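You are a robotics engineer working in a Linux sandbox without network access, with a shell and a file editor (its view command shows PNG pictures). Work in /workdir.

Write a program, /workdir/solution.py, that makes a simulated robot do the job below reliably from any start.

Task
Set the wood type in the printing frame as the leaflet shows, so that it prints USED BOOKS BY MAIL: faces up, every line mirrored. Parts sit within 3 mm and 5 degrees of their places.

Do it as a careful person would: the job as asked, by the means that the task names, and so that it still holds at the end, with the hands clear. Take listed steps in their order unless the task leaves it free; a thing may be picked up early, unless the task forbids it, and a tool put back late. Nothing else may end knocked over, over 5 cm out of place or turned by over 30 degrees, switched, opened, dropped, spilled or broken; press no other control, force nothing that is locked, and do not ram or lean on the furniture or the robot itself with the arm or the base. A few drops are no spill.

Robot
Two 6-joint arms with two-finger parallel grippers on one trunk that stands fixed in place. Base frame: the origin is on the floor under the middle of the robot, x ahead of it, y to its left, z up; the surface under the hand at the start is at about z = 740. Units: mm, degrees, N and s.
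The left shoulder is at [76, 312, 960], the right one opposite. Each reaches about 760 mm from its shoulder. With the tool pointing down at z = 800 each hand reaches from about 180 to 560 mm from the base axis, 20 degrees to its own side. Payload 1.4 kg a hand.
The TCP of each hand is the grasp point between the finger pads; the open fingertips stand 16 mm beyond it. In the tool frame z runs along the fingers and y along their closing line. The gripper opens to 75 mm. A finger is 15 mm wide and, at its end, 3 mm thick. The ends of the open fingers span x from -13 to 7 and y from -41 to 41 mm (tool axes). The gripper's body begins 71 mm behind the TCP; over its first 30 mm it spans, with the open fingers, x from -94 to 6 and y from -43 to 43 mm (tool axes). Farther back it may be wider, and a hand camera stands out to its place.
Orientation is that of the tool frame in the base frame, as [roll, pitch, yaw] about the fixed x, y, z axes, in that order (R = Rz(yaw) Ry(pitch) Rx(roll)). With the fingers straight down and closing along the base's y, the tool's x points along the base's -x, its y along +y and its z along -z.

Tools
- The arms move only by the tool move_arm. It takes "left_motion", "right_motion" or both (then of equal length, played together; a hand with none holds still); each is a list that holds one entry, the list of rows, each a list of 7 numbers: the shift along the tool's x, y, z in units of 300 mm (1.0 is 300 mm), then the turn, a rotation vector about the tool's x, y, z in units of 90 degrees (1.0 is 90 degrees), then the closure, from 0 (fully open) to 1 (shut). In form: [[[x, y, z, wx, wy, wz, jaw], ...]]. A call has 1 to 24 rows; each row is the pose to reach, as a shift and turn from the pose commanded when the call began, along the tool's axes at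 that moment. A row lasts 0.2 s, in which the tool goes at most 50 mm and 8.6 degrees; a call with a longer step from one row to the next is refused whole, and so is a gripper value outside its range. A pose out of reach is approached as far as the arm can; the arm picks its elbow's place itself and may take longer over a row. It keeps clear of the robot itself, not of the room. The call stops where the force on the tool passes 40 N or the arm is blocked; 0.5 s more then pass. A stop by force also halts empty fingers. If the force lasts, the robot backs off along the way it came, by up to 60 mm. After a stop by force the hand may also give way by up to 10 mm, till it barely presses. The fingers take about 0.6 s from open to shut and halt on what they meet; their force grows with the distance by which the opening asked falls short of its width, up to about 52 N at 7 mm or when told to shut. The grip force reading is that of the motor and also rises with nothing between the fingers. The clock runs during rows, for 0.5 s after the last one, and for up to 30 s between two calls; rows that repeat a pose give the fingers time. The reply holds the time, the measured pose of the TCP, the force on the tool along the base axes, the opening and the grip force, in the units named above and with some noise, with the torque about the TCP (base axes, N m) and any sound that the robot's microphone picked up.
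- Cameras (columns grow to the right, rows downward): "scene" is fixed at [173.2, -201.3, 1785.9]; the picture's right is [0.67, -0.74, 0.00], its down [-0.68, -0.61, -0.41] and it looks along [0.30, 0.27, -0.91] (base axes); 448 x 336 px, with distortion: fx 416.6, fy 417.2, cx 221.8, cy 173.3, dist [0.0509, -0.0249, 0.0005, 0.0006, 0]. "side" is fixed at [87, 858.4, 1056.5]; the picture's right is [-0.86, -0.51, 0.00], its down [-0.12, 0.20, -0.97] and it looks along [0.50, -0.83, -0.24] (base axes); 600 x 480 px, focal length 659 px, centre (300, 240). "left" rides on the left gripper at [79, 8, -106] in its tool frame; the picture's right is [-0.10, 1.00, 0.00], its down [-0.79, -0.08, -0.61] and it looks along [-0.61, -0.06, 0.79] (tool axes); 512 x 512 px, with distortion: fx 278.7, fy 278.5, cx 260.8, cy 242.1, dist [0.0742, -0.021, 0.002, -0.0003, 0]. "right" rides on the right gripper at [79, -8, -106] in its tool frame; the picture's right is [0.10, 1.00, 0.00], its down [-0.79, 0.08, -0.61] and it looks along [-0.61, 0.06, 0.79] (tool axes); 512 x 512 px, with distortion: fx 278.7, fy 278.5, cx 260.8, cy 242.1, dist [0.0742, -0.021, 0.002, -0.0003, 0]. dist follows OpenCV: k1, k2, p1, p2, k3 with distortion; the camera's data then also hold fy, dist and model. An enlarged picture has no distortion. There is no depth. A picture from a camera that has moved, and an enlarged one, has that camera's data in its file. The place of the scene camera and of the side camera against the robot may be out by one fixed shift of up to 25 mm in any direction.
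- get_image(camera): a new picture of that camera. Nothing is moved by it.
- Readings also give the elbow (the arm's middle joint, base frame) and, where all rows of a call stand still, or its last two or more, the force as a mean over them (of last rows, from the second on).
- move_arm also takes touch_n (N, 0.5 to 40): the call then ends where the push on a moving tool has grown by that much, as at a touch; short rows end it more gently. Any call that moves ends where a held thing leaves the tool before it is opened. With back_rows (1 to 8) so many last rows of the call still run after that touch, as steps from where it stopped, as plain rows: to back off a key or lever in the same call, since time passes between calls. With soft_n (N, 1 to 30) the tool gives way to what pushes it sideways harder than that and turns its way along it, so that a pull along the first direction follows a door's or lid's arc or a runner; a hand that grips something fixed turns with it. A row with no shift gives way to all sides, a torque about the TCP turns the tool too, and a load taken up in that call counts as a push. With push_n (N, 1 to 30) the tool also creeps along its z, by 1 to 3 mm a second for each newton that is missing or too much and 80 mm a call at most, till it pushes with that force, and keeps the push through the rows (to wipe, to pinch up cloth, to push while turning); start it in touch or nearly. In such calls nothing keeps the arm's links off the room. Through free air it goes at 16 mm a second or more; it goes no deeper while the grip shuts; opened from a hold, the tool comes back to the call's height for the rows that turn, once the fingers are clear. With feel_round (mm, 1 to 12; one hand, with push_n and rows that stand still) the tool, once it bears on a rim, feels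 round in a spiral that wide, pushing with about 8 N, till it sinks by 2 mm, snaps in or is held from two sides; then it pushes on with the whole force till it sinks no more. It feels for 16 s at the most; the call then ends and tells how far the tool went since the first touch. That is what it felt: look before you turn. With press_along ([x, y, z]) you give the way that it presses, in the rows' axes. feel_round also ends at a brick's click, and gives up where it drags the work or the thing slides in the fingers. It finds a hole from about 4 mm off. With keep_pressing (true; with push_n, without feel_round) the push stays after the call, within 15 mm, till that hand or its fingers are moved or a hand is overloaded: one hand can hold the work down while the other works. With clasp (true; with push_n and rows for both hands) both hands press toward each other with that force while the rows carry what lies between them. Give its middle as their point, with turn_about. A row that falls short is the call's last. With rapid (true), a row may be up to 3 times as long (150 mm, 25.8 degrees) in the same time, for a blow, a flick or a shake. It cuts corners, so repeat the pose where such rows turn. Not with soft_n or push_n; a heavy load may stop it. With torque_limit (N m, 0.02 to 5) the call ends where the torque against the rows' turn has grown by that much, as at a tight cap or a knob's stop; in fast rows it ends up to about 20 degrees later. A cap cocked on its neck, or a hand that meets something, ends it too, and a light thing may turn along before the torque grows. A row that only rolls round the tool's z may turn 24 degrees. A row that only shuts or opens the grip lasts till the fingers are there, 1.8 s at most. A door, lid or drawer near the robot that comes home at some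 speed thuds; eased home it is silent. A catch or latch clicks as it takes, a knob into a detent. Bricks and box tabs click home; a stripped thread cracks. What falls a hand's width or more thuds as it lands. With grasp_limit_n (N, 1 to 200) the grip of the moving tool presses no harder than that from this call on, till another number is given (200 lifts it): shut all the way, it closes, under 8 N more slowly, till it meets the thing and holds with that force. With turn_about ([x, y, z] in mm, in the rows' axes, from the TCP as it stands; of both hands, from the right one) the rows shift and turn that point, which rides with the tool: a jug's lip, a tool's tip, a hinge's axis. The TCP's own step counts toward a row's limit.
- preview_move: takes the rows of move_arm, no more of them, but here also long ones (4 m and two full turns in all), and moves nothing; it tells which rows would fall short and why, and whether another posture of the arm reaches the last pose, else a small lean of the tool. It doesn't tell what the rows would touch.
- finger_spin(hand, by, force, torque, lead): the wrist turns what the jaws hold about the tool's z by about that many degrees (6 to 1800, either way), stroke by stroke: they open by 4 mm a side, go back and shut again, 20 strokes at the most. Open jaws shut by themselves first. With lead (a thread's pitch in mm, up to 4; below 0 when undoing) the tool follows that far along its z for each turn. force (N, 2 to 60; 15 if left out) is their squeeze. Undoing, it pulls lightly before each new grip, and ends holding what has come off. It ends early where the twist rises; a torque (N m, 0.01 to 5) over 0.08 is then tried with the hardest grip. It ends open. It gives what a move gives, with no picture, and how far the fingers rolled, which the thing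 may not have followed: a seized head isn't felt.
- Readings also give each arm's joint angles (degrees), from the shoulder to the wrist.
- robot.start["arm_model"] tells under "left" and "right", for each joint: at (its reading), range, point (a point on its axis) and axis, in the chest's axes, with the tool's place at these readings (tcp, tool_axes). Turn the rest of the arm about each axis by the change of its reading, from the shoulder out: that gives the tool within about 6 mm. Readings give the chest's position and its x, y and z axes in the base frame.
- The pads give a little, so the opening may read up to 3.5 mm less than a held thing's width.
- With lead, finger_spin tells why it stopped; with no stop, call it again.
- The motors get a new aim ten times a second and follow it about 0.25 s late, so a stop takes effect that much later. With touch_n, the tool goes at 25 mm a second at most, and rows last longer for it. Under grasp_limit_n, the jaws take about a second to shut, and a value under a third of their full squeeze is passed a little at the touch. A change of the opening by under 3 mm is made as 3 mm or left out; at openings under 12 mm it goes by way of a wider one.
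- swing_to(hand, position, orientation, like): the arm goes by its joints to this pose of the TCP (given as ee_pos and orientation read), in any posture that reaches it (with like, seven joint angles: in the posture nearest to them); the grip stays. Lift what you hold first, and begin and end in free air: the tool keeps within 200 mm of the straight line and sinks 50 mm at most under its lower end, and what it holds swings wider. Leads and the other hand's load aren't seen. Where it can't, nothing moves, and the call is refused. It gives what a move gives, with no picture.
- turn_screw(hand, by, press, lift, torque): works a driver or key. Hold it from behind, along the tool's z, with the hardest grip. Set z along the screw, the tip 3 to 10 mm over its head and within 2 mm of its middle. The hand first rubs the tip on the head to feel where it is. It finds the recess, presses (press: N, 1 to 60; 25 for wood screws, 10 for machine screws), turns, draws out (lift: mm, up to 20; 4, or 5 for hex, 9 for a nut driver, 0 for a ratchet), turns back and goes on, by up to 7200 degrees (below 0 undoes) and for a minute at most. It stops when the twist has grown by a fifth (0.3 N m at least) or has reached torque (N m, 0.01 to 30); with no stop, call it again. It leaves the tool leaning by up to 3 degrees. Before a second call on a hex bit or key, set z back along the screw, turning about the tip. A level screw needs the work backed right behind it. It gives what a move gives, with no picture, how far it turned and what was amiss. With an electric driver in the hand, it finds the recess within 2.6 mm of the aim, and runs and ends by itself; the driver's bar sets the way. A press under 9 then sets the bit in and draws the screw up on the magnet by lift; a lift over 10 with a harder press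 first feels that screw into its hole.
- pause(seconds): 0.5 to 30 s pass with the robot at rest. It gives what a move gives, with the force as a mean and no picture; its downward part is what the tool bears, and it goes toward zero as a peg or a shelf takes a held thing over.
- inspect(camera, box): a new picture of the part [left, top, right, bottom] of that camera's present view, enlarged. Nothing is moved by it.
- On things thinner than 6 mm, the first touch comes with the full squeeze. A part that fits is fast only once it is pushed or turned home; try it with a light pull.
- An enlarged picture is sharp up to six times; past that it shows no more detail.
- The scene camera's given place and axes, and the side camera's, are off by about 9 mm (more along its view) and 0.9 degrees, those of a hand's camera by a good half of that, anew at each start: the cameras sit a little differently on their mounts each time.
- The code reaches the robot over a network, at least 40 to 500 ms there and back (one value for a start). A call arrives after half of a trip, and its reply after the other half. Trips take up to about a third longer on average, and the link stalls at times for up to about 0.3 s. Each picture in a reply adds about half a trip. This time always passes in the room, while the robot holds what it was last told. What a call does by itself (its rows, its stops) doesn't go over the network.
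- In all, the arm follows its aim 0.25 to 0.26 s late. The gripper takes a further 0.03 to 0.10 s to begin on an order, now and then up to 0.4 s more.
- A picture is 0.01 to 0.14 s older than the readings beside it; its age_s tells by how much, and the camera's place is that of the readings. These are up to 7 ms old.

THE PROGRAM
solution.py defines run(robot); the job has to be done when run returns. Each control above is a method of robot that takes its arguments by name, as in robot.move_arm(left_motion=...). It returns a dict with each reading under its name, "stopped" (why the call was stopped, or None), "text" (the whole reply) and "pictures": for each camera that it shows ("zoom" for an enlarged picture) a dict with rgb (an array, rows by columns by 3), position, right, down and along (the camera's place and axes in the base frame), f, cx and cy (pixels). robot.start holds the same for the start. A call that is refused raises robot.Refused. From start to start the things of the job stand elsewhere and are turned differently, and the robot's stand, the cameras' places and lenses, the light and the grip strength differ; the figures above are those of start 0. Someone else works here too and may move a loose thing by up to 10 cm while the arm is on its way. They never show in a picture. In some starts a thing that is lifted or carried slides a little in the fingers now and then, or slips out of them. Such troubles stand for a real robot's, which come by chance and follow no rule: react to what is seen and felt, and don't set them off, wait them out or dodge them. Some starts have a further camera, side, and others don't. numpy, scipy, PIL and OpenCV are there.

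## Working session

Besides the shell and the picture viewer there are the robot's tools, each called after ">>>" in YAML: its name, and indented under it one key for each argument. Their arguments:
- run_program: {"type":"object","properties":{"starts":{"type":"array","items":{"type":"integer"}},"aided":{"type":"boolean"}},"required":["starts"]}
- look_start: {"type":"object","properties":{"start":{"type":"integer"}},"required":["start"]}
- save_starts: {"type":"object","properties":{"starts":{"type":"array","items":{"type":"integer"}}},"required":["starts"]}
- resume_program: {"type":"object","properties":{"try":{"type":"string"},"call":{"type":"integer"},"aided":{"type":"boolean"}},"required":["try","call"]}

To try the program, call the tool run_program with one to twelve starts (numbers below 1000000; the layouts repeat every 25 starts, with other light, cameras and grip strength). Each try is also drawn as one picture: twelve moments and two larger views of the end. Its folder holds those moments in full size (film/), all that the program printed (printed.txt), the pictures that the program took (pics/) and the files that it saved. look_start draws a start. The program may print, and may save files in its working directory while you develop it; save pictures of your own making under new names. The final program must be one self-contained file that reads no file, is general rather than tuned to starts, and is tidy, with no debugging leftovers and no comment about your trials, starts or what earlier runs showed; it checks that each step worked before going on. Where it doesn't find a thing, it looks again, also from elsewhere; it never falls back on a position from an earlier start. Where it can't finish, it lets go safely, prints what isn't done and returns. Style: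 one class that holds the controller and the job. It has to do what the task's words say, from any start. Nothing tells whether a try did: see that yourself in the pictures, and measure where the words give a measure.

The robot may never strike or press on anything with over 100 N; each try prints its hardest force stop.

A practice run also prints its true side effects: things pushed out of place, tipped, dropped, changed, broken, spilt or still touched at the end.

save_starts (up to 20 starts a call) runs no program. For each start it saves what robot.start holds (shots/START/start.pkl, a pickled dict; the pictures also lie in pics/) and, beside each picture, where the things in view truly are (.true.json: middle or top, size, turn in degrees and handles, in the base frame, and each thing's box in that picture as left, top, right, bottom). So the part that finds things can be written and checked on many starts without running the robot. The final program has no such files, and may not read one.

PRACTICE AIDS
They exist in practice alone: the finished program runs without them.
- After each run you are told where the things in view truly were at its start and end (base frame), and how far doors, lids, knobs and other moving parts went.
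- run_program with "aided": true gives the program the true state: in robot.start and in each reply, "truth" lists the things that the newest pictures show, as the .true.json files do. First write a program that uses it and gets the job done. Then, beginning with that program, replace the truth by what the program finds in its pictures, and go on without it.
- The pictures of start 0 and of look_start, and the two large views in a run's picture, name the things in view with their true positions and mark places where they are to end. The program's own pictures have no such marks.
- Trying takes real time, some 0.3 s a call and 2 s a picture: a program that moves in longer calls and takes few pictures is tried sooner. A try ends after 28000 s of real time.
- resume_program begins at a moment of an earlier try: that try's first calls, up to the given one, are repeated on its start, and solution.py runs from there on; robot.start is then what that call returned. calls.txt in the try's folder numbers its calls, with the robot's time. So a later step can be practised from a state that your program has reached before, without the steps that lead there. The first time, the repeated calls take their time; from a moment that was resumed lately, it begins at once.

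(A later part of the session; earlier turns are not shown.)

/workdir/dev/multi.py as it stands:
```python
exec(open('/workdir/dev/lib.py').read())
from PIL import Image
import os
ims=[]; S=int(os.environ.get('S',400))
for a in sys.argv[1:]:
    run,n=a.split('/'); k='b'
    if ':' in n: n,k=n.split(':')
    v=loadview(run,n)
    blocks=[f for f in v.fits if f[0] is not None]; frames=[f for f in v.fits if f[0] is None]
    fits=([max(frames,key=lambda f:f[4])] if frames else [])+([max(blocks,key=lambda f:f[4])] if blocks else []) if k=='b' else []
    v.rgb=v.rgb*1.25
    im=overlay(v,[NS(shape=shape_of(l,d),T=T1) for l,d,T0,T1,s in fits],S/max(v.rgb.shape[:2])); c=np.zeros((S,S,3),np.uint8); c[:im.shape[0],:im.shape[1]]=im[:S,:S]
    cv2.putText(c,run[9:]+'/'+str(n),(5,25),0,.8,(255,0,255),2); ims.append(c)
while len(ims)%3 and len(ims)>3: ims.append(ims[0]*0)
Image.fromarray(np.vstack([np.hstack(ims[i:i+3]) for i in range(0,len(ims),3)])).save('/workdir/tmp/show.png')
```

```bash
cd /workdir && grep -n "" runs/040_start153/log.txt | awk -F: '$0 ~ /star|\*|under|plan|pick/' | sed -n 1,60p | cut -c1-220
```

```text
194:[110 217s]    identify [ 637.  -135.   740.1] {shape=star T=<[ 637.4 -135.6  744.3] y91.3 t0.4> score=0.97} [('*', 36, 91, 0.97), ('*', 36, -89, 0.97)]
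197:[111 217s]    identify [632.5 373.1 740.1] {shape=star T=<[632.7 372.5 745.1] y91.7 t0.5> score=1.00} [('*', 36, 92, 1.0), ('*', 36, -88, 1.0)]
207:[113 217s] advance slot(star,-67,59)
208:[113 217s]  plan {shape=star T=<[ 637.4 -135.6  744.3] y91.3 t0.4> score=0.97} slot(star,-67,59)
210:[113 217s]  plan {shape=star T=<[632.7 372.5 745.1] y91.7 t0.5> score=1.00} slot(star,-67,59)
212:[113 217s]  pick {shape=star T=<[632.7 372.5 745.1] y91.7 t0.5> score=1.00} {arm=left hold=<[ 3.8  0.  22.8] ty-90.0 t28.4> width=32.00 slack=8 cost=3.52 direct=False}
215:[115 230s]   sight left {shape=star T=<[632.7 372.5 745.1] y91.7 t0.5> score=1.00}
235:[129 252s] advance slot(star,-67,59)
236:[129 252s]  plan {shape=star T=<[ 637.4 -135.6  744.3] y91.3 t0.4> score=0.97} slot(star,-67,59)
238:[129 252s]  plan {shape=star T=<[369.7 235.7 740.1] y150.0 t0.0> score=1.00} slot(star,-67,59)
240:[129 252s]  pick {shape=star T=<[369.7 235.7 740.1] y150.0 t0.0> score=1.00} {arm=left hold=<[-2. -0. 25.] ty-180.0 t0.0> width=36.00 slack=8 cost=0.00 direct=True}
243:[132 259s]   sight left {shape=star T=<[369.7 235.7 740.1] y150.0 t0.0> score=1.00}
252:[137 266s]  insert left slot(star,-67,59)
254:[139 274s]   DROP star <[311.   24.4 790.2] y19.2 t9.0> in frame [-67.6  45.4  74.8]
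257:[141 276s]   !! insert RuntimeError('dropped star')
258:[141 276s]  !! advance RuntimeError('dropped star')
300:[161 286s]   still star True 0.99 [-0.3  0.   0.7]
312:[167 286s]    identify [458.5 536.2 740.1] None [('*', 36, 90, 0.22), ('*', 36, -90, 0.22), ('*', 36, -180, 0.27), ('*', 36, 0, 0.27)]
314:[167 286s]    identify [508.  536.2 740.1] None [('*', 36, 156, 0.24), ('*', 36, -24, 0.24)]
315:[167 286s]    identify [508.  575.2 740.1] None [('*', 36, 113, 0.27), ('*', 36, -67, 0.27)]
334:[179 317s]    leaning [173, 175, 177, 179] [310.8  38.8 766.1] [star] -> {shape=star T=<[315.3  34.3 767.5] y-119.8 t90.0> score=0.83 gain=981.04} 7 s
339:[181 331s] advance slot(star,-67,59)
340:[181 331s]  plan {shape=star T=<[315.3  34.3 767.5] y60.2 t90.0> score=0.83 gain=981.04} slot(star,-67,59)
342:[181 331s]  pick {shape=star T=<[315.3  34.3 767.5] y60.2 t90.0> score=0.83 gain=981.04} {arm=right hold=<[ 4.5 -0.  23.4] y-90.0 t110.0> width=32.00 slack=8 cost=2.55 direct=False}
345:[184 344s]   sight right {shape=star T=<[315.3  34.3 767.5] y60.2 t90.0> score=0.83 gain=981.04}
350:[186 345s]   !! pick RuntimeError('something is under the right hand')
351:[186 345s]  !! advance RuntimeError('something is under the right hand')
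393:[206 356s]   still star True 0.98 [-0.3  0.   0.7]
403:[211 356s]   still star False 0.58 [0.8 0.4 1.2]
407:[213 356s]    identify [461.9 535.9 740.1] None [('*', 36, 91, 0.22), ('*', 36, -89, 0.22), ('*', 36, -179, 0.25), ('*', 36, 1, 0.25)]
410:[213 356s]    identify [509.1 574.1 740.1] None [('*', 36, 113, 0.29), ('*', 36, -67, 0.28)]
429:[226 387s]    leaning [219, 222, 224, 226] [310.9  38.8 766.1] [star] -> {shape=star T=<[315.4  34.2 767.3] y-119.8 t90.0> score=0.84 gain=985.75} 7 s
434:[228 402s] advance slot(star,-67,59)
435:[228 402s]  plan {shape=star T=<[315.4  34.2 767.3] y60.2 t90.0> score=0.84 gain=985.75} slot(star,-67,59)
437:[228 402s]  pick {shape=star T=<[315.4  34.2 767.3] y60.2 t90.0> score=0.84 gain=985.75} {arm=right hold=<[ 4.5 -0.  23.4] y-90.0 t110.0> width=32.00 slack=8 cost=3.55 direct=False}
440:[231 414s]   sight right {shape=star T=<[315.4  34.2 767.3] y60.2 t90.0> score=0.84 gain=985.75}
445:[233 416s]   !! pick RuntimeError('something is under the right hand')
446:[233 416s]  !! advance RuntimeError('something is under the right hand')
488:[253 426s]   still star True 0.97 [-0.3  0.   0.7]
498:[258 426s]   still star False 0.59 [0.8 0.5 1.1]
502:[260 426s]    identify [460.4 536.6 740.1] None [('*', 36, 91, 0.22), ('*', 36, -89, 0.22), ('*', 36, 1, 0.25), ('*', 36, -179, 0.25)]
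505:[260 426s]    identify [509.1 576.4 740.1] None [('*', 36, 114, 0.24), ('*', 36, -66, 0.24), ('*', 36, 24, 0.18), ('*', 36, -156, 0.18)]
524:[273 458s]    leaning [266, 269, 271, 273] [324.3  65.8 766.1] [star] -> {shape=star T=<[314.9  34.4 767.3] y59.3 t90.2> score=0.79 gain=940.04} 7 s
529:[275 472s] advance slot(star,-67,59)
530:[275 472s]  plan {shape=star T=<[314.9  34.4 767.3] y-120.7 t90.2> score=0.79 gain=940.04} slot(star,-67,59)
532:[275 472s]  pick {shape=star T=<[314.9  34.4 767.3] y-120.7 t90.2> score=0.79 gain=940.04} {arm=right hold=<[ 4.5  0.  23.3] y90.0 t109.8> width=32.00 slack=8 cost=2.50 direct=False}
535:[278 485s]   sight right {shape=star T=<[314.9  34.4 767.3] y-120.7 t90.2> score=0.79 gain=940.04}
540:[280 486s]   !! pick RuntimeError('something is under the right hand')
541:[280 486s]  !! advance RuntimeError('something is under the right hand')
583:[300 496s]   still star True 0.99 [-0.3  0.   0.7]
593:[305 496s]   still star False 0.58 [0.8 0.5 1.1]
597:[307 496s]    identify [459.6 537.  740.1] None [('*', 36, 91, 0.22), ('*', 36, -89, 0.22), ('*', 36, 0, 0.26), ('*', 36, -180, 0.26)]
600:[307 496s]    identify [508.4 576.  740.1] None [('*', 36, 113, 0.23), ('*', 36, -67, 0.23), ('*', 36, 23, 0.19), ('*', 36, -157, 0.19)]
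619:[320 528s]    leaning [313, 316, 318, 320] [292.8  14.8 766.1] [star] -> {shape=star T=<[315.6  33.9 767.3] y60.3 t89.9> score=0.86 gain=984.02} 6 s
624:[322 542s] advance slot(star,-67,59)
625:[322 542s]  plan {shape=star T=<[315.6  33.9 767.3] y60.3 t89.9> score=0.86 gain=984.02} slot(star,-67,59)
627:[322 542s]  pick {shape=star T=<[315.6  33.9 767.3] y60.3 t89.9> score=0.86 gain=984.02} {arm=right hold=<[ 4.5 -0.  23.4] y-90.0 t110.1> width=32.00 slack=8 cost=4.54 direct=False}
630:[325 555s]   sight right {shape=star T=<[315.6  33.9 767.3] y60.3 t89.9> score=0.86 gain=984.02}
635:[327 556s]   !! pick RuntimeError('something is under the right hand')
636:[327 556s]  !! advance RuntimeError('something is under the right hand')
```

```bash
cd /workdir && cat dev/harness.py | head -150; wc -l runs/040_start160/log.txt
```

```text
# ======================= development harness =======================
import gzip, pickle, time, os, traceback, functools
np.set_printoptions(precision=1, suppress=True, linewidth=220)
class Proxy:
    def __init__(s, r, n=0):
        s.r = r; s.n = n; s.start = r.start; s.Refused = r.Refused; s.last = r.start; s.clock = 0; s.truth = None
    def __getattr__(s, k):
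        f = getattr(s.r, k)
        def call(**a):
            out = f(**a); s.n += 1
            if out.get('truth'): s.truth = out['truth']
            if 'left_ee_pos' in out: s.last = out; s.clock = out.get('clock', 0)
            if out.get('stopped'): log('   STOP', out['stopped'])
            if 'short by' in out.get('text','') and k=='move_arm': log('   SHORT', [l for l in out['text'].split('\n') if 'short by' in l])
            return out
        return call
P = None; DEPTH = [0]; VIEWS = []; T0 = time.time(); LOG = []
def log(*a):
    LOG.append(f'[{P.n} {P.clock:.0f}s] ' + ' ' * DEPTH[0] + ' '.join(str(x) for x in a))
    with open('log.txt', 'a') as f: f.write(LOG[-1] + '\n')
def short(x):
    if isinstance(x, np.ndarray) and x.shape == (4, 4): return f'<{x[:3,3]} y{yaw_of(x):.1f} t{tilt_of(x):.1f}>' if x[2,2] > -.5 else f'<{x[:3,3]} ty{yaw_of(x@pose(downward(0))):.1f} t{180-tilt_of(x):.1f}>'
    if isinstance(x, NS):
        if hasattr(x, 'chain'): return x.name
        if hasattr(x, 'rgb'): return 'view'
        if hasattr(x, 'letter'): return x.name
        if hasattr(x, 'row'): return f'slot({x.shape.name},{x.x:.0f},{x.y:.0f})'
        return '{' + ' '.join(f'{k}={short(v)}' for k, v in vars(x).items() if k not in ('info', 'rank') and not (k == 'shape' and not hasattr(v, 'letter'))) + '}'
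    if isinstance(x, (list, tuple)): return '[' + ','.join(short(y) for y in x[:4]) + (',..]' if len(x) > 4 else ']')
    if isinstance(x, (float, np.floating)): return f'{x:.2f}'
    return str(x)
def checkpoint(self, name):
    pickle.dump({k: v for k, v in vars(self).items() if k != 'robot'}, f := gzip.open(f'ck_{P.n}.pkl', 'wb', 1)); f.close(); log('CK', name)
def wrap(name, ck=False, after=None):
    if not hasattr(Typesetter, name): return
    f = getattr(Typesetter, name)
    @functools.wraps(f)
    def g(self, *a, **k):
        if ck: checkpoint(self, name)
        at = len(LOG); log(name, *map(short, a)) if not after else None; DEPTH[0] += 1
        try:
            out = f(self, *a, **k)
        except Exception as e:
            log('!!', name, repr(e)); raise
        finally:
            DEPTH[0] -= 1
        if after: after(self, out, *a, **k)
        elif out is not None: log(' ->', short(out))
        return out
    setattr(Typesetter, name, g)
def after_drive(self, out, arm, poses, *a, **k):
    H = self.hand(arm)
    log('drive', arm.name, len(poses), short(poses[-1]), 'miss', H[:3, 3] - poses[-1][:3, 3], turn_of(H @ inv(poses[-1])), 'lead', arm.lead, 'F', P.last[arm.name + '_wrist_force'], 'w', arm.opening)
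def after_look(self, view, name, *a):
    view.n = P.n; view.fits = []; view.gain = self.gains[name]; view.name = name; VIEWS.append(view); flush(); log('look', name, *map(short, a), 'f', round(view.f))
def flush(all=False):
    while len(VIEWS) > (0 if all else 5):
        v = VIEWS.pop(0)
        os.makedirs('v', exist_ok=True)
        d = dict(vars(v)); d['bodies'] = [b.T for b in d.get('bodies', ())]; d['rgb'] = cv2.imencode('.jpg', np.clip(v.rgb / v.gain + .5, 0, 255).astype(np.uint8), [1, 98, cv2.IMWRITE_JPEG_SAMPLING_FACTOR, cv2.IMWRITE_JPEG_SAMPLING_FACTOR_444])[1]; d['free'] = cv2.imencode('.png', v.free.astype(np.uint8))[1]
        pickle.dump(d, open(f'v/{v.n}.pkl', 'wb'))
_fit = fit
def fit(view, shape, T, *a, **k):
    out = _fit(view, shape, T, *a, **k)
    if hasattr(view, 'fits'): view.fits.append((getattr(shape, 'letter', None), getattr(shape, 'depth', None), T, out.T, out.score)); view.last = (a[:2], [(getattr(o.shape, 'letter', None), getattr(o.shape, 'depth', None), o.T) for o in (a[2] if len(a) > 2 else ())])
    return out
def after_cal(self, out):
    log('calibrate', 'table', round(self.table, 1), [short(T) for T in self.frame_places], len(self.sightings))
    for a in self.arms.values(): log('   ', a.name, a.flaws, a.mount)
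wrap('drive', after=after_drive); wrap('look', after=after_look); wrap('calibrate', after=after_cal)
wrap('grip', after=lambda self, out, arm, *a: log('grip', arm.name, a, arm.opening, P.last[arm.name + '_gripper_force']))
for n_ in ('fetch_frame', 'study_frame', 'advance', 'survey', 'proofread', 'insert', 'examine', 'take_stock'): wrap(n_, ck=True)
for n_ in 'see_fingertips find_frame spot_frame align_scene frame_grip draw_frame refind_frame plan pick put_down sight scan release free_hands align look_into press unseat'.split(): wrap(n_)
def after_hold(self, out, arm, view, others): log('hold', offset(pose(np.round(arm.hold[:3, :3])), arm.hold), 'score', round(max(f[4] for f in view.fits if f[0] is not None), 2), len(view.fits))
wrap('measure_hold', after=after_hold)
wrap('still_there', after=lambda self, out, b: log('still', b.shape.name, out, round(VIEWS[-1].fits[-1][4], 2), middle(NS(T=VIEWS[-1].fits[-1][3])) - middle(b)))
wrap('see_row', after=lambda self, out, *a: log('row', offset(self.frame.T, out[1]), round(max(f[4] for f in out[0].fits), 2), len(out[0].fits)))
wrap('see_held', after=lambda self, out, arm, slot: log('held', offset(shift(slot.x, slot.y, FLOOR), out[1])))
def after_seat(self, out, view, frame, slot, *a):
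    f = BEST[0]; log('seat', short(slot), 'None' if out is None else 'ok', offset(frame @ shift(slot.x, slot.y, FLOOR), f.T) if out is None else out, [round(float(b.score), 2) for b in BEST[:0:-1][:2]], 'face', round(FACE[0], 2)); del BEST[1:]
wrap('seat_miss', after=after_seat)
_lean = recognise_leaning
def recognise_leaning(views, *a):
    t = time.process_time(); out = _lean(views, *a); log('leaning', [v.n for v in views], short(a[0]), short(a[2]), '->', short(out), round(time.process_time() - t), 's')
    return out
_best = best_fit; BEST = [0]
def best_fit(*a, **k):
    BEST[0] = _best(*a, **k); BEST.insert(1, BEST[0]) if hasattr(a[1], 'letter') and not k and len(a) < 6 else None; return BEST[0]
_face = face_match; FACE = [0]
def face_match(*a):
    FACE[0] = _face(*a); return FACE[0]
_ident = Typesetter.identify
def identify(self, view, point, *a):
    n = len(self.loose); k = len(view.fits); _ident(self, view, point, *a)
    log('identify', point, short(self.loose[-1]) if len(self.loose) > n else None, [(f[0], f[1], round(yaw_of(f[3])), round(float(f[4]), 2)) for f in view.fits[k:]])
Typesetter.identify = identify
def run(robot):
    global P
    P = Proxy(robot, RESUME[1] if RESUME else 0)
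    if RESUME:
        job = Typesetter.__new__(Typesetter); vars(job).update(pickle.load((gzip.open if open(fn := f'{RESUME[0]}/ck_{RESUME[1]}.pkl', 'rb').read(1) == b'\x1f' else open)(fn, 'rb'))); job.robot = P; upgrade(job)
    else:
        job = Typesetter(P)
    try:
        dev_main(job)
    except Exception:
        print(traceback.format_exc()[-900:]); log(traceback.format_exc())
    checkpoint(job, 'end'); flush(True)
    print('set', sum(s.seat is not None for s in job.slots), 'real', round(time.time() - T0), 's; calls', P.n, '; mishaps', sum('!!' in l for l in LOG))

def upgrade(job):
    for a in job.arms.values(): vars(a).setdefault('adrift', False)
    for s in job.slots: vars(s).setdefault('proud', False); vars(s).setdefault('presses', 0); vars(s).setdefault('tried', s.seat is not None)
    vars(job).setdefault('unchecked', list(job.slots))
    for key, shape in job.shapes.items():
        vars(shape).update(vars(block_shape(shape.letter, shape.width, shape.depth)))
    job.bare_frame = frame_shape(); job.frame.shape = forme_shape(job.bare_frame, job.slots); vars(job.frame).setdefault('drift', np.eye(4)); vars(job.frame).setdefault('home', job.frame_places[0] if len(job.frame_places) > 1 else None)
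    for k, v in dict(returns=5, searched=[], shaken=False, homes=[], bad_spots=[], bad_grips=Counter()).items(): vars(job).setdefault(k, v)
    for k, v in vars(Typesetter(job.robot)).items() if 'pictures' in job.robot.start and len(job.robot.start['pictures']) > 2 else ():
        vars(job).setdefault(k, v)

class Enough(BaseException): pass
def stress(job, p=.3, minutes=70, frame_share=.7):
    global MISHAPS, PATIENCE
    MISHAPS, PATIENCE = 60, 12
    rng = np.random.default_rng(int(abs(job.arms['left'].read[0, 3]) * 1000) + int(time.time()) % 1000)
    plain = Typesetter.travel
    def travel(self, arm, goal, tolerance=4):
        if time.time() - T0 > minutes * 60: raise Enough()
        if arm.block and self.holding(arm) and rng.random() < p and P.n - LAST[0] > 5:
            for _ in range(40):
                if rng.random() < frame_share or not self.loose:
                    filled = [s for s in self.slots if s.seat is not None]
                    s = self.slots[rng.integers(min(18, len(filled) + 3))]
                    where = apply(self.frame.T, [s.x + rng.normal() * 18, s.y + rng.normal() * 18, 0])
                else:
                    where = middle(self.loose[rng.integers(len(self.loose))]) + rng.normal(size=3) * 20
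                R = about('z', rng.normal() * rng.choice([3, 35])) @ goal[:3, :3]
                T = self.lifted(arm, pose(R, np.r_[where[:2], self.table]))
                if self.reaches(arm, T):
                    plain(self, arm, T, 8)
                    log('DROP', short(arm.block.shape), short(self.hand(arm) @ arm.hold), 'in frame', apply(inv(self.frame.T), self.hand(arm)[:3, 3]))
                    self.grip(arm, arm.width + 8); self.grip(arm, 0); LAST[0] = P.n
                    raise RuntimeError('dropped ' + arm.block.shape.name)
        return plain(self, arm, goal, tolerance)
    Typesetter.travel = travel
    try: job.work()
    except Enough: print('time is up')
4102 runs/040_start160/log.txt
```

```bash
cd /workdir && sed -n 342,351p runs/040_start153/log.txt | cut -c1-260; grep -n "pick {shape=star" runs/040_start153/log.txt | cut -c1-200 | head -14; S=600 python3 dev/multi.py 040_start153/185 040_start153/177
```

```text
[181 331s]  pick {shape=star T=<[315.3  34.3 767.5] y60.2 t90.0> score=0.83 gain=981.04} {arm=right hold=<[ 4.5 -0.  23.4] y-90.0 t110.0> width=32.00 slack=8 cost=2.55 direct=False}
[182 336s]   grip right (np.float64(48.0),) 48.0 0.1
[184 344s]   drive right 33 <[304.9  40.6 818.9] ty149.8 t20.0> miss [-0.4 -1.5  0.7] [ 0.4  0.1 -0.4] lead [-0.1  1.   0.1 -0.1  0.   0.3] F [-0.7, -0.1, 0.6] w 48.0
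[184 344s]   sight right {shape=star T=<[315.3  34.3 767.5] y60.2 t90.0> score=0.83 gain=981.04}
[185 344s]    look right [306.7  39.3 767.5] 60 f 778
[185 344s]    -> True
[186 345s]       SHORT ["right hand out of reach, approached as far as the arm can: row 1 (row 1: the arm would meet the robot's body; short by 10.0 mm and 0.0 degrees)"]
[186 345s]   drive right 2 <[304.3  39.7 788.4] ty150.0 t20.4> miss [ 0.1 -0.6 31.2] [ 0.1  0.8 -0.7] lead [-0.1  1.   0.1 -0.1  0.   0.3] F [1.1, 1.2, 0.0] w 48.0
[186 345s]   !! pick RuntimeError('something is under the right hand')
[186 345s]  !! advance RuntimeError('something is under the right hand')
212:[113 217s]  pick {shape=star T=<[632.7 372.5 745.1] y91.7 t0.5> score=1.00} {arm=left hold=<[ 3.8  0.  22.8] ty-90.0 t28.4> width=32.00 slack=8 cost=3.52 direct=False}
240:[129 252s]  pick {shape=star T=<[369.7 235.7 740.1] y150.0 t0.0> score=1.00} {arm=left hold=<[-2. -0. 25.] ty-180.0 t0.0> width=36.00 slack=8 cost=0.00 direct=True}
342:[181 331s]  pick {shape=star T=<[315.3  34.3 767.5] y60.2 t90.0> score=0.83 gain=981.04} {arm=right hold=<[ 4.5 -0.  23.4] y-90.0 t110.0> width=32.00 slack=8 cost=2.55 direct=False}
437:[228 402s]  pick {shape=star T=<[315.4  34.2 767.3] y60.2 t90.0> score=0.84 gain=985.75} {arm=right hold=<[ 4.5 -0.  23.4] y-90.0 t110.0> width=32.00 slack=8 cost=3.55 direct=False}
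532:[275 472s]  pick {shape=star T=<[314.9  34.4 767.3] y-120.7 t90.2> score=0.79 gain=940.04} {arm=right hold=<[ 4.5  0.  23.3] y90.0 t109.8> width=32.00 slack=8 cost=2.50 direct=False}
627:[322 542s]  pick {shape=star T=<[315.6  33.9 767.3] y60.3 t89.9> score=0.86 gain=984.02} {arm=right hold=<[ 4.5 -0.  23.4] y-90.0 t110.1> width=32.00 slack=8 cost=4.54 direct=False}
722:[369 612s]  pick {shape=star T=<[315.9  33.6 768.2] y59.9 t89.9> score=0.84 gain=1033.84} {arm=right hold=<[ 4.5 -0.  23.4] y-90.0 t110.1> width=32.00 slack=8 cost=5.53 direct=False}
815:[416 682s]  pick {shape=star T=<[315.   34.8 766.5] y-120.4 t90.1> score=0.88 gain=908.34} {arm=right hold=<[ 4.5  0.  23.4] y90.0 t109.9> width=32.00 slack=8 cost=3.50 direct=False}
920:[475 784s]  pick {shape=star T=<[315.5  33.9 767.8] y-119.9 t90.2> score=0.86 gain=967.28} {arm=right hold=<[ 4.5  0.  23.4] y90.0 t109.8> width=32.00 slack=8 cost=4.55 direct=False}
1015:[522 853s]  pick {shape=star T=<[314.9  34.5 767.6] y-120.8 t90.2> score=0.80 gain=922.05} {arm=right hold=<[ 4.5 -0.  23.3] y90.0 t109.8> width=32.00 slack=8 cost=5.52 direct=False}
1110:[569 923s]  pick {shape=star T=<[315.4  34.3 767.1] y59.8 t90.0> score=0.85 gain=992.64} {arm=right hold=<[ 4.5  0.  23.4] y-90.0 t110.0> width=32.00 slack=8 cost=6.51 direct=False}
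1217:[627 1026s]  pick {shape=star T=<[315.9  33.9 767.5] y60.1 t89.9> score=0.86 gain=1016.92} {arm=left hold=<[-10.4   0.   22. ] y90.0 t100.1> width=32.00 slack=8 cost=1.29 direct=False}
1296:[663 1095s]  pick {shape=star T=<[235.5  93.3 741.9] y90.7 t0.5> score=0.95 gain=909.37} {arm=left hold=<[-7.   0.  21.6] ty-90.0 t27.6> width=32.00 slack=8 cost=3.53 direct=False}
1330:[682 1128s]  pick {shape=star T=<[371.2 235.3 740.1] y120.3 t0.0> score=0.95 gain=909.37} {arm=left hold=<[-2.  0. 25.] ty180.0 t0.0> width=36.00 slack=8 cost=1.00 direct=True}
```

View /workdir/tmp/show.png

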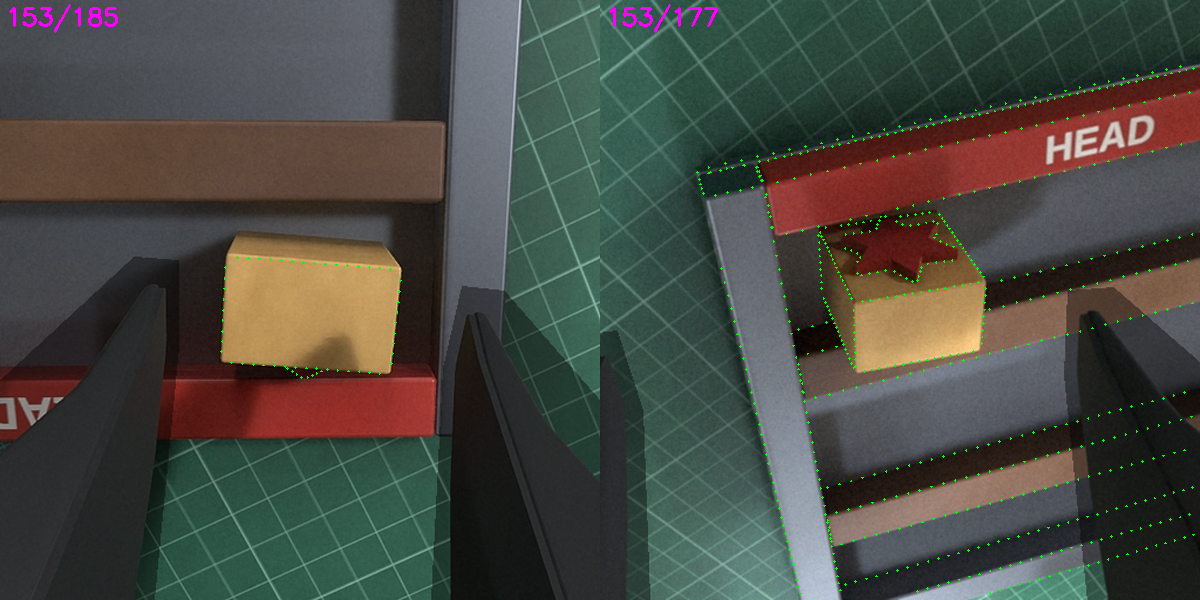

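```bash
cd /workdir && for f in runs/03[0-9]_*/log.txt runs/040_*/log.txt; do n=$(grep -c "would meet" $f); [ $n -gt 0 ] && echo $f $n; done; grep -h -A1 "would meet" runs/03[0-9]_*/log.txt runs/040_*/log.txt | grep drive | cut -c1-110 | awk '{$1="";$2="";print}' | sort | uniq | head -30
```

```text
runs/032_start103/log.txt 1
runs/040_start153/log.txt 18
  drive left 1 <[166.5 91.6 850.4] ty-32.1 t16.0> miss [45.7 38.5 9.5] [ -3. 16.3 -54.3] lead
  drive left 1 <[166.5 91.6 850.4] ty-32.1 t16.0> miss [45.7 38.6 9.4] [ -3. 16.3 -54.3] lead
  drive left 1 <[202.1 63.6 859.3] ty47.9 t0.0> miss [10.1 66.5 0.6] [ 0.1 0. -134.7] lea
  drive left 14 <[196.7 82.9 850.1] ty-27.8 t16.0> miss [3.6 5.4 0.5] [-0.1 2.7 -4.6] lead [ 0.
  drive left 17 <[166.5 91.6 850.4] ty-32.1 t16.0> miss [45.6 38.6 9.4] [ -3. 16.3 -54.3] lea
  drive left 20 <[201.9 125.8 859.3] ty-72.1 t0.0> miss [10.2 4.3 0.5] [ 0. -0. -14.7] lead
  drive left 30 <[202.1 63.6 859.3] ty47.9 t0.0> miss [10.1 66.5 0.6] [ 0.1 0. -134.7] le
  drive right 2 <[304.2 39.4 788.1] ty149.8 t20.4> miss [ 1.7 -0. 26.5] [-0.1 0.4 -0.8] lead [0.
  drive right 2 <[304.2 39.5 787.9] ty150.0 t20.1> miss [ 1. 1.4 28.8] [-0.3 0.4 -0.6] lead [ 2
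  drive right 2 <[304.2 39.6 787.9] ty150.0 t20.0> miss [ 0.4 1.8 29. ] [ 0.3 -0. -0.8] lead [ 0
  drive right 2 <[304.3 39.7 788.4] ty150.0 t20.4> miss [ 0.1 -0.6 31.2] [ 0.1 0.8 -0.7] lead [-0
  drive right 2 <[304.4 39.6 788.1] ty149.9 t20.2> miss [ 0.9 1.9 28.8] [ 0.3 0.4 -0.8] lead [-0
  drive right 2 <[304.5 39.5 788.4] ty149.9 t20.2> miss [ 0.7 0.9 31.8] [ 0.1 0.2 -1.1] lead [-1
  drive right 2 <[304.5 39.7 788. ] ty150.0 t20.1> miss [ 0.5 -0.8 31.1] [ 0.1 0.2 -1.1] lead [-1
  drive right 2 <[304.5 39.7 788.1] ty149.9 t20.3> miss [-0.1 1.4 27.1] [ 0.2 0.2 -0.7] lead [ 0
  drive right 2 <[304.6 39.3 788. ] ty149.9 t20.2> miss [ 0.2 -0.1 32.9] [ 0.5 0.2 -1.3] lead [-0
```

```bash
cd /workdir && grep -n -E "DROP|!! (advance|take_stock|set_type)|leaning|pick |advance slot" runs/040_start160/log.txt | awk -F'[][ ]' '$2>=740' | cut -c1-230 | head -70
```

```text
1579:[772 1452s]    leaning [765, 768, 770, 772] [484.2 347.8 766. ] [large B] -> {shape=large B T=<[472.2 359.4 769.7] ty64.5 t0.9> score=0.82 gain=1833.56} 12 s
1607:[775 1472s] advance slot(large B,65,0)
1610:[775 1472s]  pick {shape=large B T=<[472.2 359.4 769.7] ty64.5 t0.9> score=0.82 gain=1833.56} {arm=left hold=<[-6.2  0.   6.4] y-90.0 t36.7> width=32.00 slack=8 cost=5.77 direct=False}
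1616:[778 1484s]   !! pick RuntimeError('the large B block is no longer where it lay')
1617:[778 1484s]  !! advance RuntimeError('the large B block is no longer where it lay')
1679:[807 1524s]    leaning [801, 803, 805, 807] [409.8 -84.6 766. ] [large B] -> None 11 s
1691:[818 1564s]    leaning [812, 814, 816, 818] [393.3 -54.6 766. ] [large B] -> None 11 s
1703:[829 1605s]    leaning [823, 825, 827, 829] [ 394.8 -113.1  766. ] [large B] -> None 11 s
1800:[885 1714s]    leaning [878, 881, 883, 885] [485. 347. 766.] [large B] -> None 11 s
1815:[897 1755s]    leaning [891, 893, 895, 897] [ 476.  -266.2  766. ] [large B] -> None 7 s
1831:[908 1790s]    leaning [902, 904, 906, 908] [ 581.8 -317.2  766. ] [large B] -> None 7 s
1845:[920 1828s]    leaning [913, 915, 918, 920] [ 626. -324.  766.] [large B] -> None 7 s
1857:[932 1866s]    leaning [925, 927, 930, 932] [ 617.  -388.5  766. ] [large B] -> None 9 s
1869:[943 1903s]    leaning [937, 939, 941, 943] [ 454.5 -236.2  766. ] [large B] -> None 7 s
1942:[971 1951s]    leaning [965, 967, 969, 971] [ 593.5 -291.8  766. ] [large B,blank] -> {shape=blank T=<[ 588.9 -295.6  762.6] ty46.7 t0.8> score=0.76 gain=721.45} 17 s
1961:[984 2002s]    leaning [977, 980, 982, 984] [366.4  24.9 766. ] [large B] -> None 9 s
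1974:[996 2044s]    leaning [990, 992, 994, 996] [423.4 -48.6 766. ] [large B] -> None 10 s
1986:[1007 2083s]    leaning [1001, 1003, 1005, 1007] [379.9 -81.6 766. ] [large B] -> None 10 s
2080:[1063 2190s]    leaning [1056, 1059, 1061, 1063] [483.5 347.  766. ] [large B] -> None 10 s
2095:[1075 2230s]    leaning [1069, 1071, 1073, 1075] [ 476.  -266.2  766. ] [large B] -> None 7 s
2113:[1087 2268s]    leaning [1080, 1082, 1085, 1087] [ 626.8 -325.5  766. ] [large B] -> None 7 s
2125:[1099 2305s]    leaning [1092, 1094, 1096, 1099] [ 616.2 -389.2  766. ] [large B] -> None 8 s
2137:[1110 2342s]    leaning [1104, 1106, 1108, 1110] [ 448.5 -237.8  766. ] [large B] -> None 8 s
2149:[1116 2357s] advance slot(large B,65,0)
2150:[1116 2357s]  !! advance RuntimeError('the large B block is not to be seen')
2203:[1142 2390s]    leaning [1136, 1138, 1140, 1142] [ 595.  -292.5  766. ] [large B,blank] -> {shape=blank T=<[ 589.1 -295.6  762.8] ty-133.3 t0.7> score=0.76 gain=732.58} 16 s
2221:[1153 2436s]    leaning [1147, 1149, 1151, 1153] [ 364.8 -110.1  766. ] [large B] -> None 11 s
2233:[1164 2476s]    leaning [1158, 1160, 1162, 1164] [348.3 -81.6 766. ] [large B] -> None 11 s
2245:[1175 2517s]    leaning [1169, 1171, 1173, 1175] [411.3 -80.1 766. ] [large B] -> None 11 s
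2340:[1231 2625s]    leaning [1224, 1227, 1229, 1231] [484.2 347.  766. ] [large B] -> None 11 s
2355:[1243 2667s]    leaning [1237, 1239, 1241, 1243] [ 476.  -266.2  766. ] [large B] -> None 7 s
2373:[1255 2705s]    leaning [1248, 1250, 1253, 1255] [ 626. -324.  766.] [large B] -> None 8 s
2385:[1267 2742s]    leaning [1260, 1262, 1264, 1267] [ 613.2 -391.5  766. ] [large B] -> None 10 s
2397:[1278 2781s]    leaning [1272, 1274, 1276, 1278] [ 452.2 -237.   766. ] [large B] -> None 8 s
2468:[1305 2829s]    leaning [1299, 1301, 1303, 1305] [ 593.5 -291.8  766. ] [large B,blank] -> {shape=blank T=<[ 589.  -295.6  762.5] ty46.7 t0.8> score=0.76 gain=728.46} 15 s
2487:[1318 2878s]    leaning [1311, 1314, 1316, 1318] [364.9  54.9 766. ] [large B] -> None 10 s
2500:[1330 2920s]    leaning [1324, 1326, 1328, 1330] [451.9 -59.1 766. ] [large B] -> None 11 s
2512:[1341 2960s]    leaning [1335, 1337, 1339, 1341] [393.4 -54.6 766. ] [large B] -> None 10 s
2600:[1396 3069s]    leaning [1389, 1392, 1394, 1396] [484.2 346.2 766. ] [large B] -> None 15 s
2615:[1408 3114s]    leaning [1402, 1404, 1406, 1408] [ 476.  -266.2  766. ] [large B] -> None 11 s
2629:[1420 3157s]    leaning [1413, 1415, 1418, 1420] [ 626.  -324.8  766. ] [large B] -> None 11 s
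2641:[1432 3196s]    leaning [1425, 1427, 1429, 1432] [ 613.2 -391.5  766. ] [large B] -> None 14 s
2653:[1443 3238s]    leaning [1437, 1439, 1441, 1443] [ 450.8 -237.   766. ] [large B] -> None 10 s
2665:[1449 3257s] advance slot(large B,65,0)
2666:[1449 3257s]  !! advance RuntimeError('the large B block is not to be seen')
2719:[1475 3291s]    leaning [1469, 1471, 1473, 1475] [ 595. -291.  766.] [large B,blank] -> {shape=blank T=<[ 589.3 -294.8  762.8] ty46.8 t1.0> score=0.94 gain=728.76} 23 s
2737:[1486 3345s]    leaning [1480, 1482, 1484, 1486] [ 394.9 -111.6  766. ] [large B] -> None 15 s
2749:[1497 3390s]    leaning [1491, 1493, 1495, 1497] [367.9 -38.1 766. ] [large B] -> None 14 s
2761:[1508 3434s]    leaning [1502, 1504, 1506, 1508] [402.4 -24.6 766. ] [large B] -> None 14 s
2852:[1563 3548s]    leaning [1556, 1559, 1561, 1563] [495.5 266.8 766. ] [large B] -> None 10 s
2864:[1575 3587s]    leaning [1568, 1571, 1573, 1575] [484.2 347.8 766. ] [large B] -> None 15 s
2879:[1587 3633s]    leaning [1581, 1583, 1585, 1587] [ 475.2 -266.2  766. ] [large B] -> None 10 s
2897:[1599 3674s]    leaning [1592, 1594, 1597, 1599] [ 626. -324.  766.] [large B] -> None 10 s
2909:[1611 3712s]    leaning [1604, 1606, 1608, 1611] [ 612.5 -390.8  766. ] [large B] -> None 13 s
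2921:[1622 3754s]    leaning [1616, 1618, 1620, 1622] [ 449.2 -238.5  766. ] [large B] -> None 11 s
2992:[1649 3808s]    leaning [1643, 1645, 1647, 1649] [ 594.2 -293.2  766. ] [large B,blank] -> {shape=blank T=<[ 589.2 -295.2  762.8] ty46.8 t0.9> score=0.94 gain=732.09} 22 s
3010:[1662 3864s]    leaning [1654, 1656, 1659, 1662] [441.3  -3.6 766. ] [large B] -> None 13 s
3022:[1673 3906s]    leaning [1667, 1669, 1671, 1673] [355.8  -3.6 766. ] [large B] -> None 14 s
3034:[1684 3950s]    leaning [1678, 1680, 1682, 1684] [423.3 -48.6 766. ] [large B] -> None 14 s
3123:[1739 4064s]    leaning [1732, 1735, 1737, 1739] [495.5 266.8 766. ] [large B] -> None 10 s
3135:[1751 4103s]    leaning [1744, 1747, 1749, 1751] [485. 347. 766.] [large B] -> None 16 s
3150:[1764 4152s]    leaning [1757, 1759, 1762, 1764] [ 621.5 -381.5  766. ] [large B] -> None 12 s
3162:[1775 4192s]    leaning [1769, 1771, 1773, 1775] [ 476.  -266.2  766. ] [large B] -> None 10 s
3176:[1787 4234s]    leaning [1780, 1782, 1785, 1787] [ 626. -324.  766.] [large B] -> None 11 s
3188:[1798 4272s]    leaning [1792, 1794, 1796, 1798] [ 448.5 -237.8  766. ] [large B] -> None 10 s
3200:[1804 4291s] advance slot(large B,65,0)
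3201:[1804 4291s]  !! advance RuntimeError('the large B block is not to be seen')
3254:[1830 4325s]    leaning [1824, 1826, 1828, 1830] [ 595.  -292.5  766. ] [large B,blank] -> {shape=blank T=<[ 589.1 -295.8  762.7] ty46.7 t0.7> score=0.76 gain=721.42} 24 s
3272:[1843 4383s]    leaning [1835, 1837, 1840, 1843] [457.9 -29.1 766. ] [large B] -> None 15 s
3284:[1854 4428s]    leaning [1848, 1850, 1852, 1854] [450.4 -62.1 766. ] [large B] -> None 16 s
```

```bash
cd /workdir && S=400 python3 dev/multi.py 040_start160/765 040_start160/768 040_start160/770 040_start160/772 040_start160/778 040_start160/881:0; sed -n 1540,1560p runs/040_start160/log.txt | cut -c1-200; grep -n "DROP" runs/040_start160/log.txt | cut -c1-150
```

```text
[748 1406s]    -> [[ 478.2 -256.2  740. ],[ 511.2 -469.2  740. ],[ 585.5 -299.   740. ]]
[750 1417s]   drive right 34 <[ 539.2 -418.1  895.5] ty43.3 t12.0> miss [-0.8  0.5 -0.3] [ 0.4 -0.3 -0.1] lead [ 0.6 -0.2  2.7 -0.4  0.1  0.3] F [-1.8, 0.5, -0.5] w 74.9
[750 1417s]   scan right [ 560. -450.  740.] 190 0.72 False
[751 1417s]    look right [ 560. -450.  740.] 190 f 291
[752 1417s]    look right [ 528.5 -291.8  760. ] 95 f 667
[752 1417s]    identify [ 476.  -248.2  740. ] None [('B', 48, -2, 0.73)]
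[752 1417s]    identify [ 581.8 -316.5  740. ] None [('B', 48, -46, 0.0)]
[753 1417s]    look right [ 513.5 -510.   760. ] 95 f 315
[753 1417s]    identify [ 491.  -509.2  740. ] None []
[753 1417s]    identify [ 534.5 -509.2  740. ] None []
[754 1417s]    look right [ 589.6 -358.9  760. ] 95 f 735
[754 1417s]    identify [ 554.4 -391.9  740. ] None [('B', 48, -93, 0.56), ('B', 48, 177, 0.43), ('B', 48, 87, 0.57), ('B', 48, -3, 0.46)]
[754 1417s]    identify [ 581.4 -316.1  740. ] None [('B', 48, -45, 0.0), ('B', 48, 135, 0.0)]
[754 1417s]    identify [ 626.4 -323.6  740. ] None [('B', 48, 117, 0.25), ('B', 48, -67, 0.2), ('B', 48, 175, 0.46), ('B', 48, 145, 0.1)]
[754 1417s]    identify [ 612.9 -391.9  740. ] None []
[755 1417s]    look right [ 560. -450.  740.] 190 f 291
[755 1417s]    -> [[ 476.  -266.2  740. ],[ 492.1 -510.   740. ],[ 553.2 -392.2  740. ],[ 581.8 -317.2  740. ],..]
[756 1424s]   drive right 18 <[ 343.1 -295.3  956.9] ty-20.0 t0.0> miss [ 0.7 -0.6  1.7] [-0.1  0.2  0.3] lead [-0.1  0.4  0.9 -0.2 -0.1 -0. ] F [1.3, -0.5, -0.2] w 74.9
[756 1424s]   scan right [ 330. -300.  740.] 190 0.72 False
[757 1424s]    look right [ 330. -300.  740.] 190 f 346
[758 1424s]    look right [ 450.8 -237.   760. ] 95 f 872
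644:[310 534s]   DROP star <[ 403.4 -116.3  787.8] y-106.2 t0.1> in frame [80.9 51.1 69.3]
1021:[484 841s]   DROP large O <[407.9  30.4 791.8] y-109.8 t8.4> in frame [-50.5   3.2  77.5]
```

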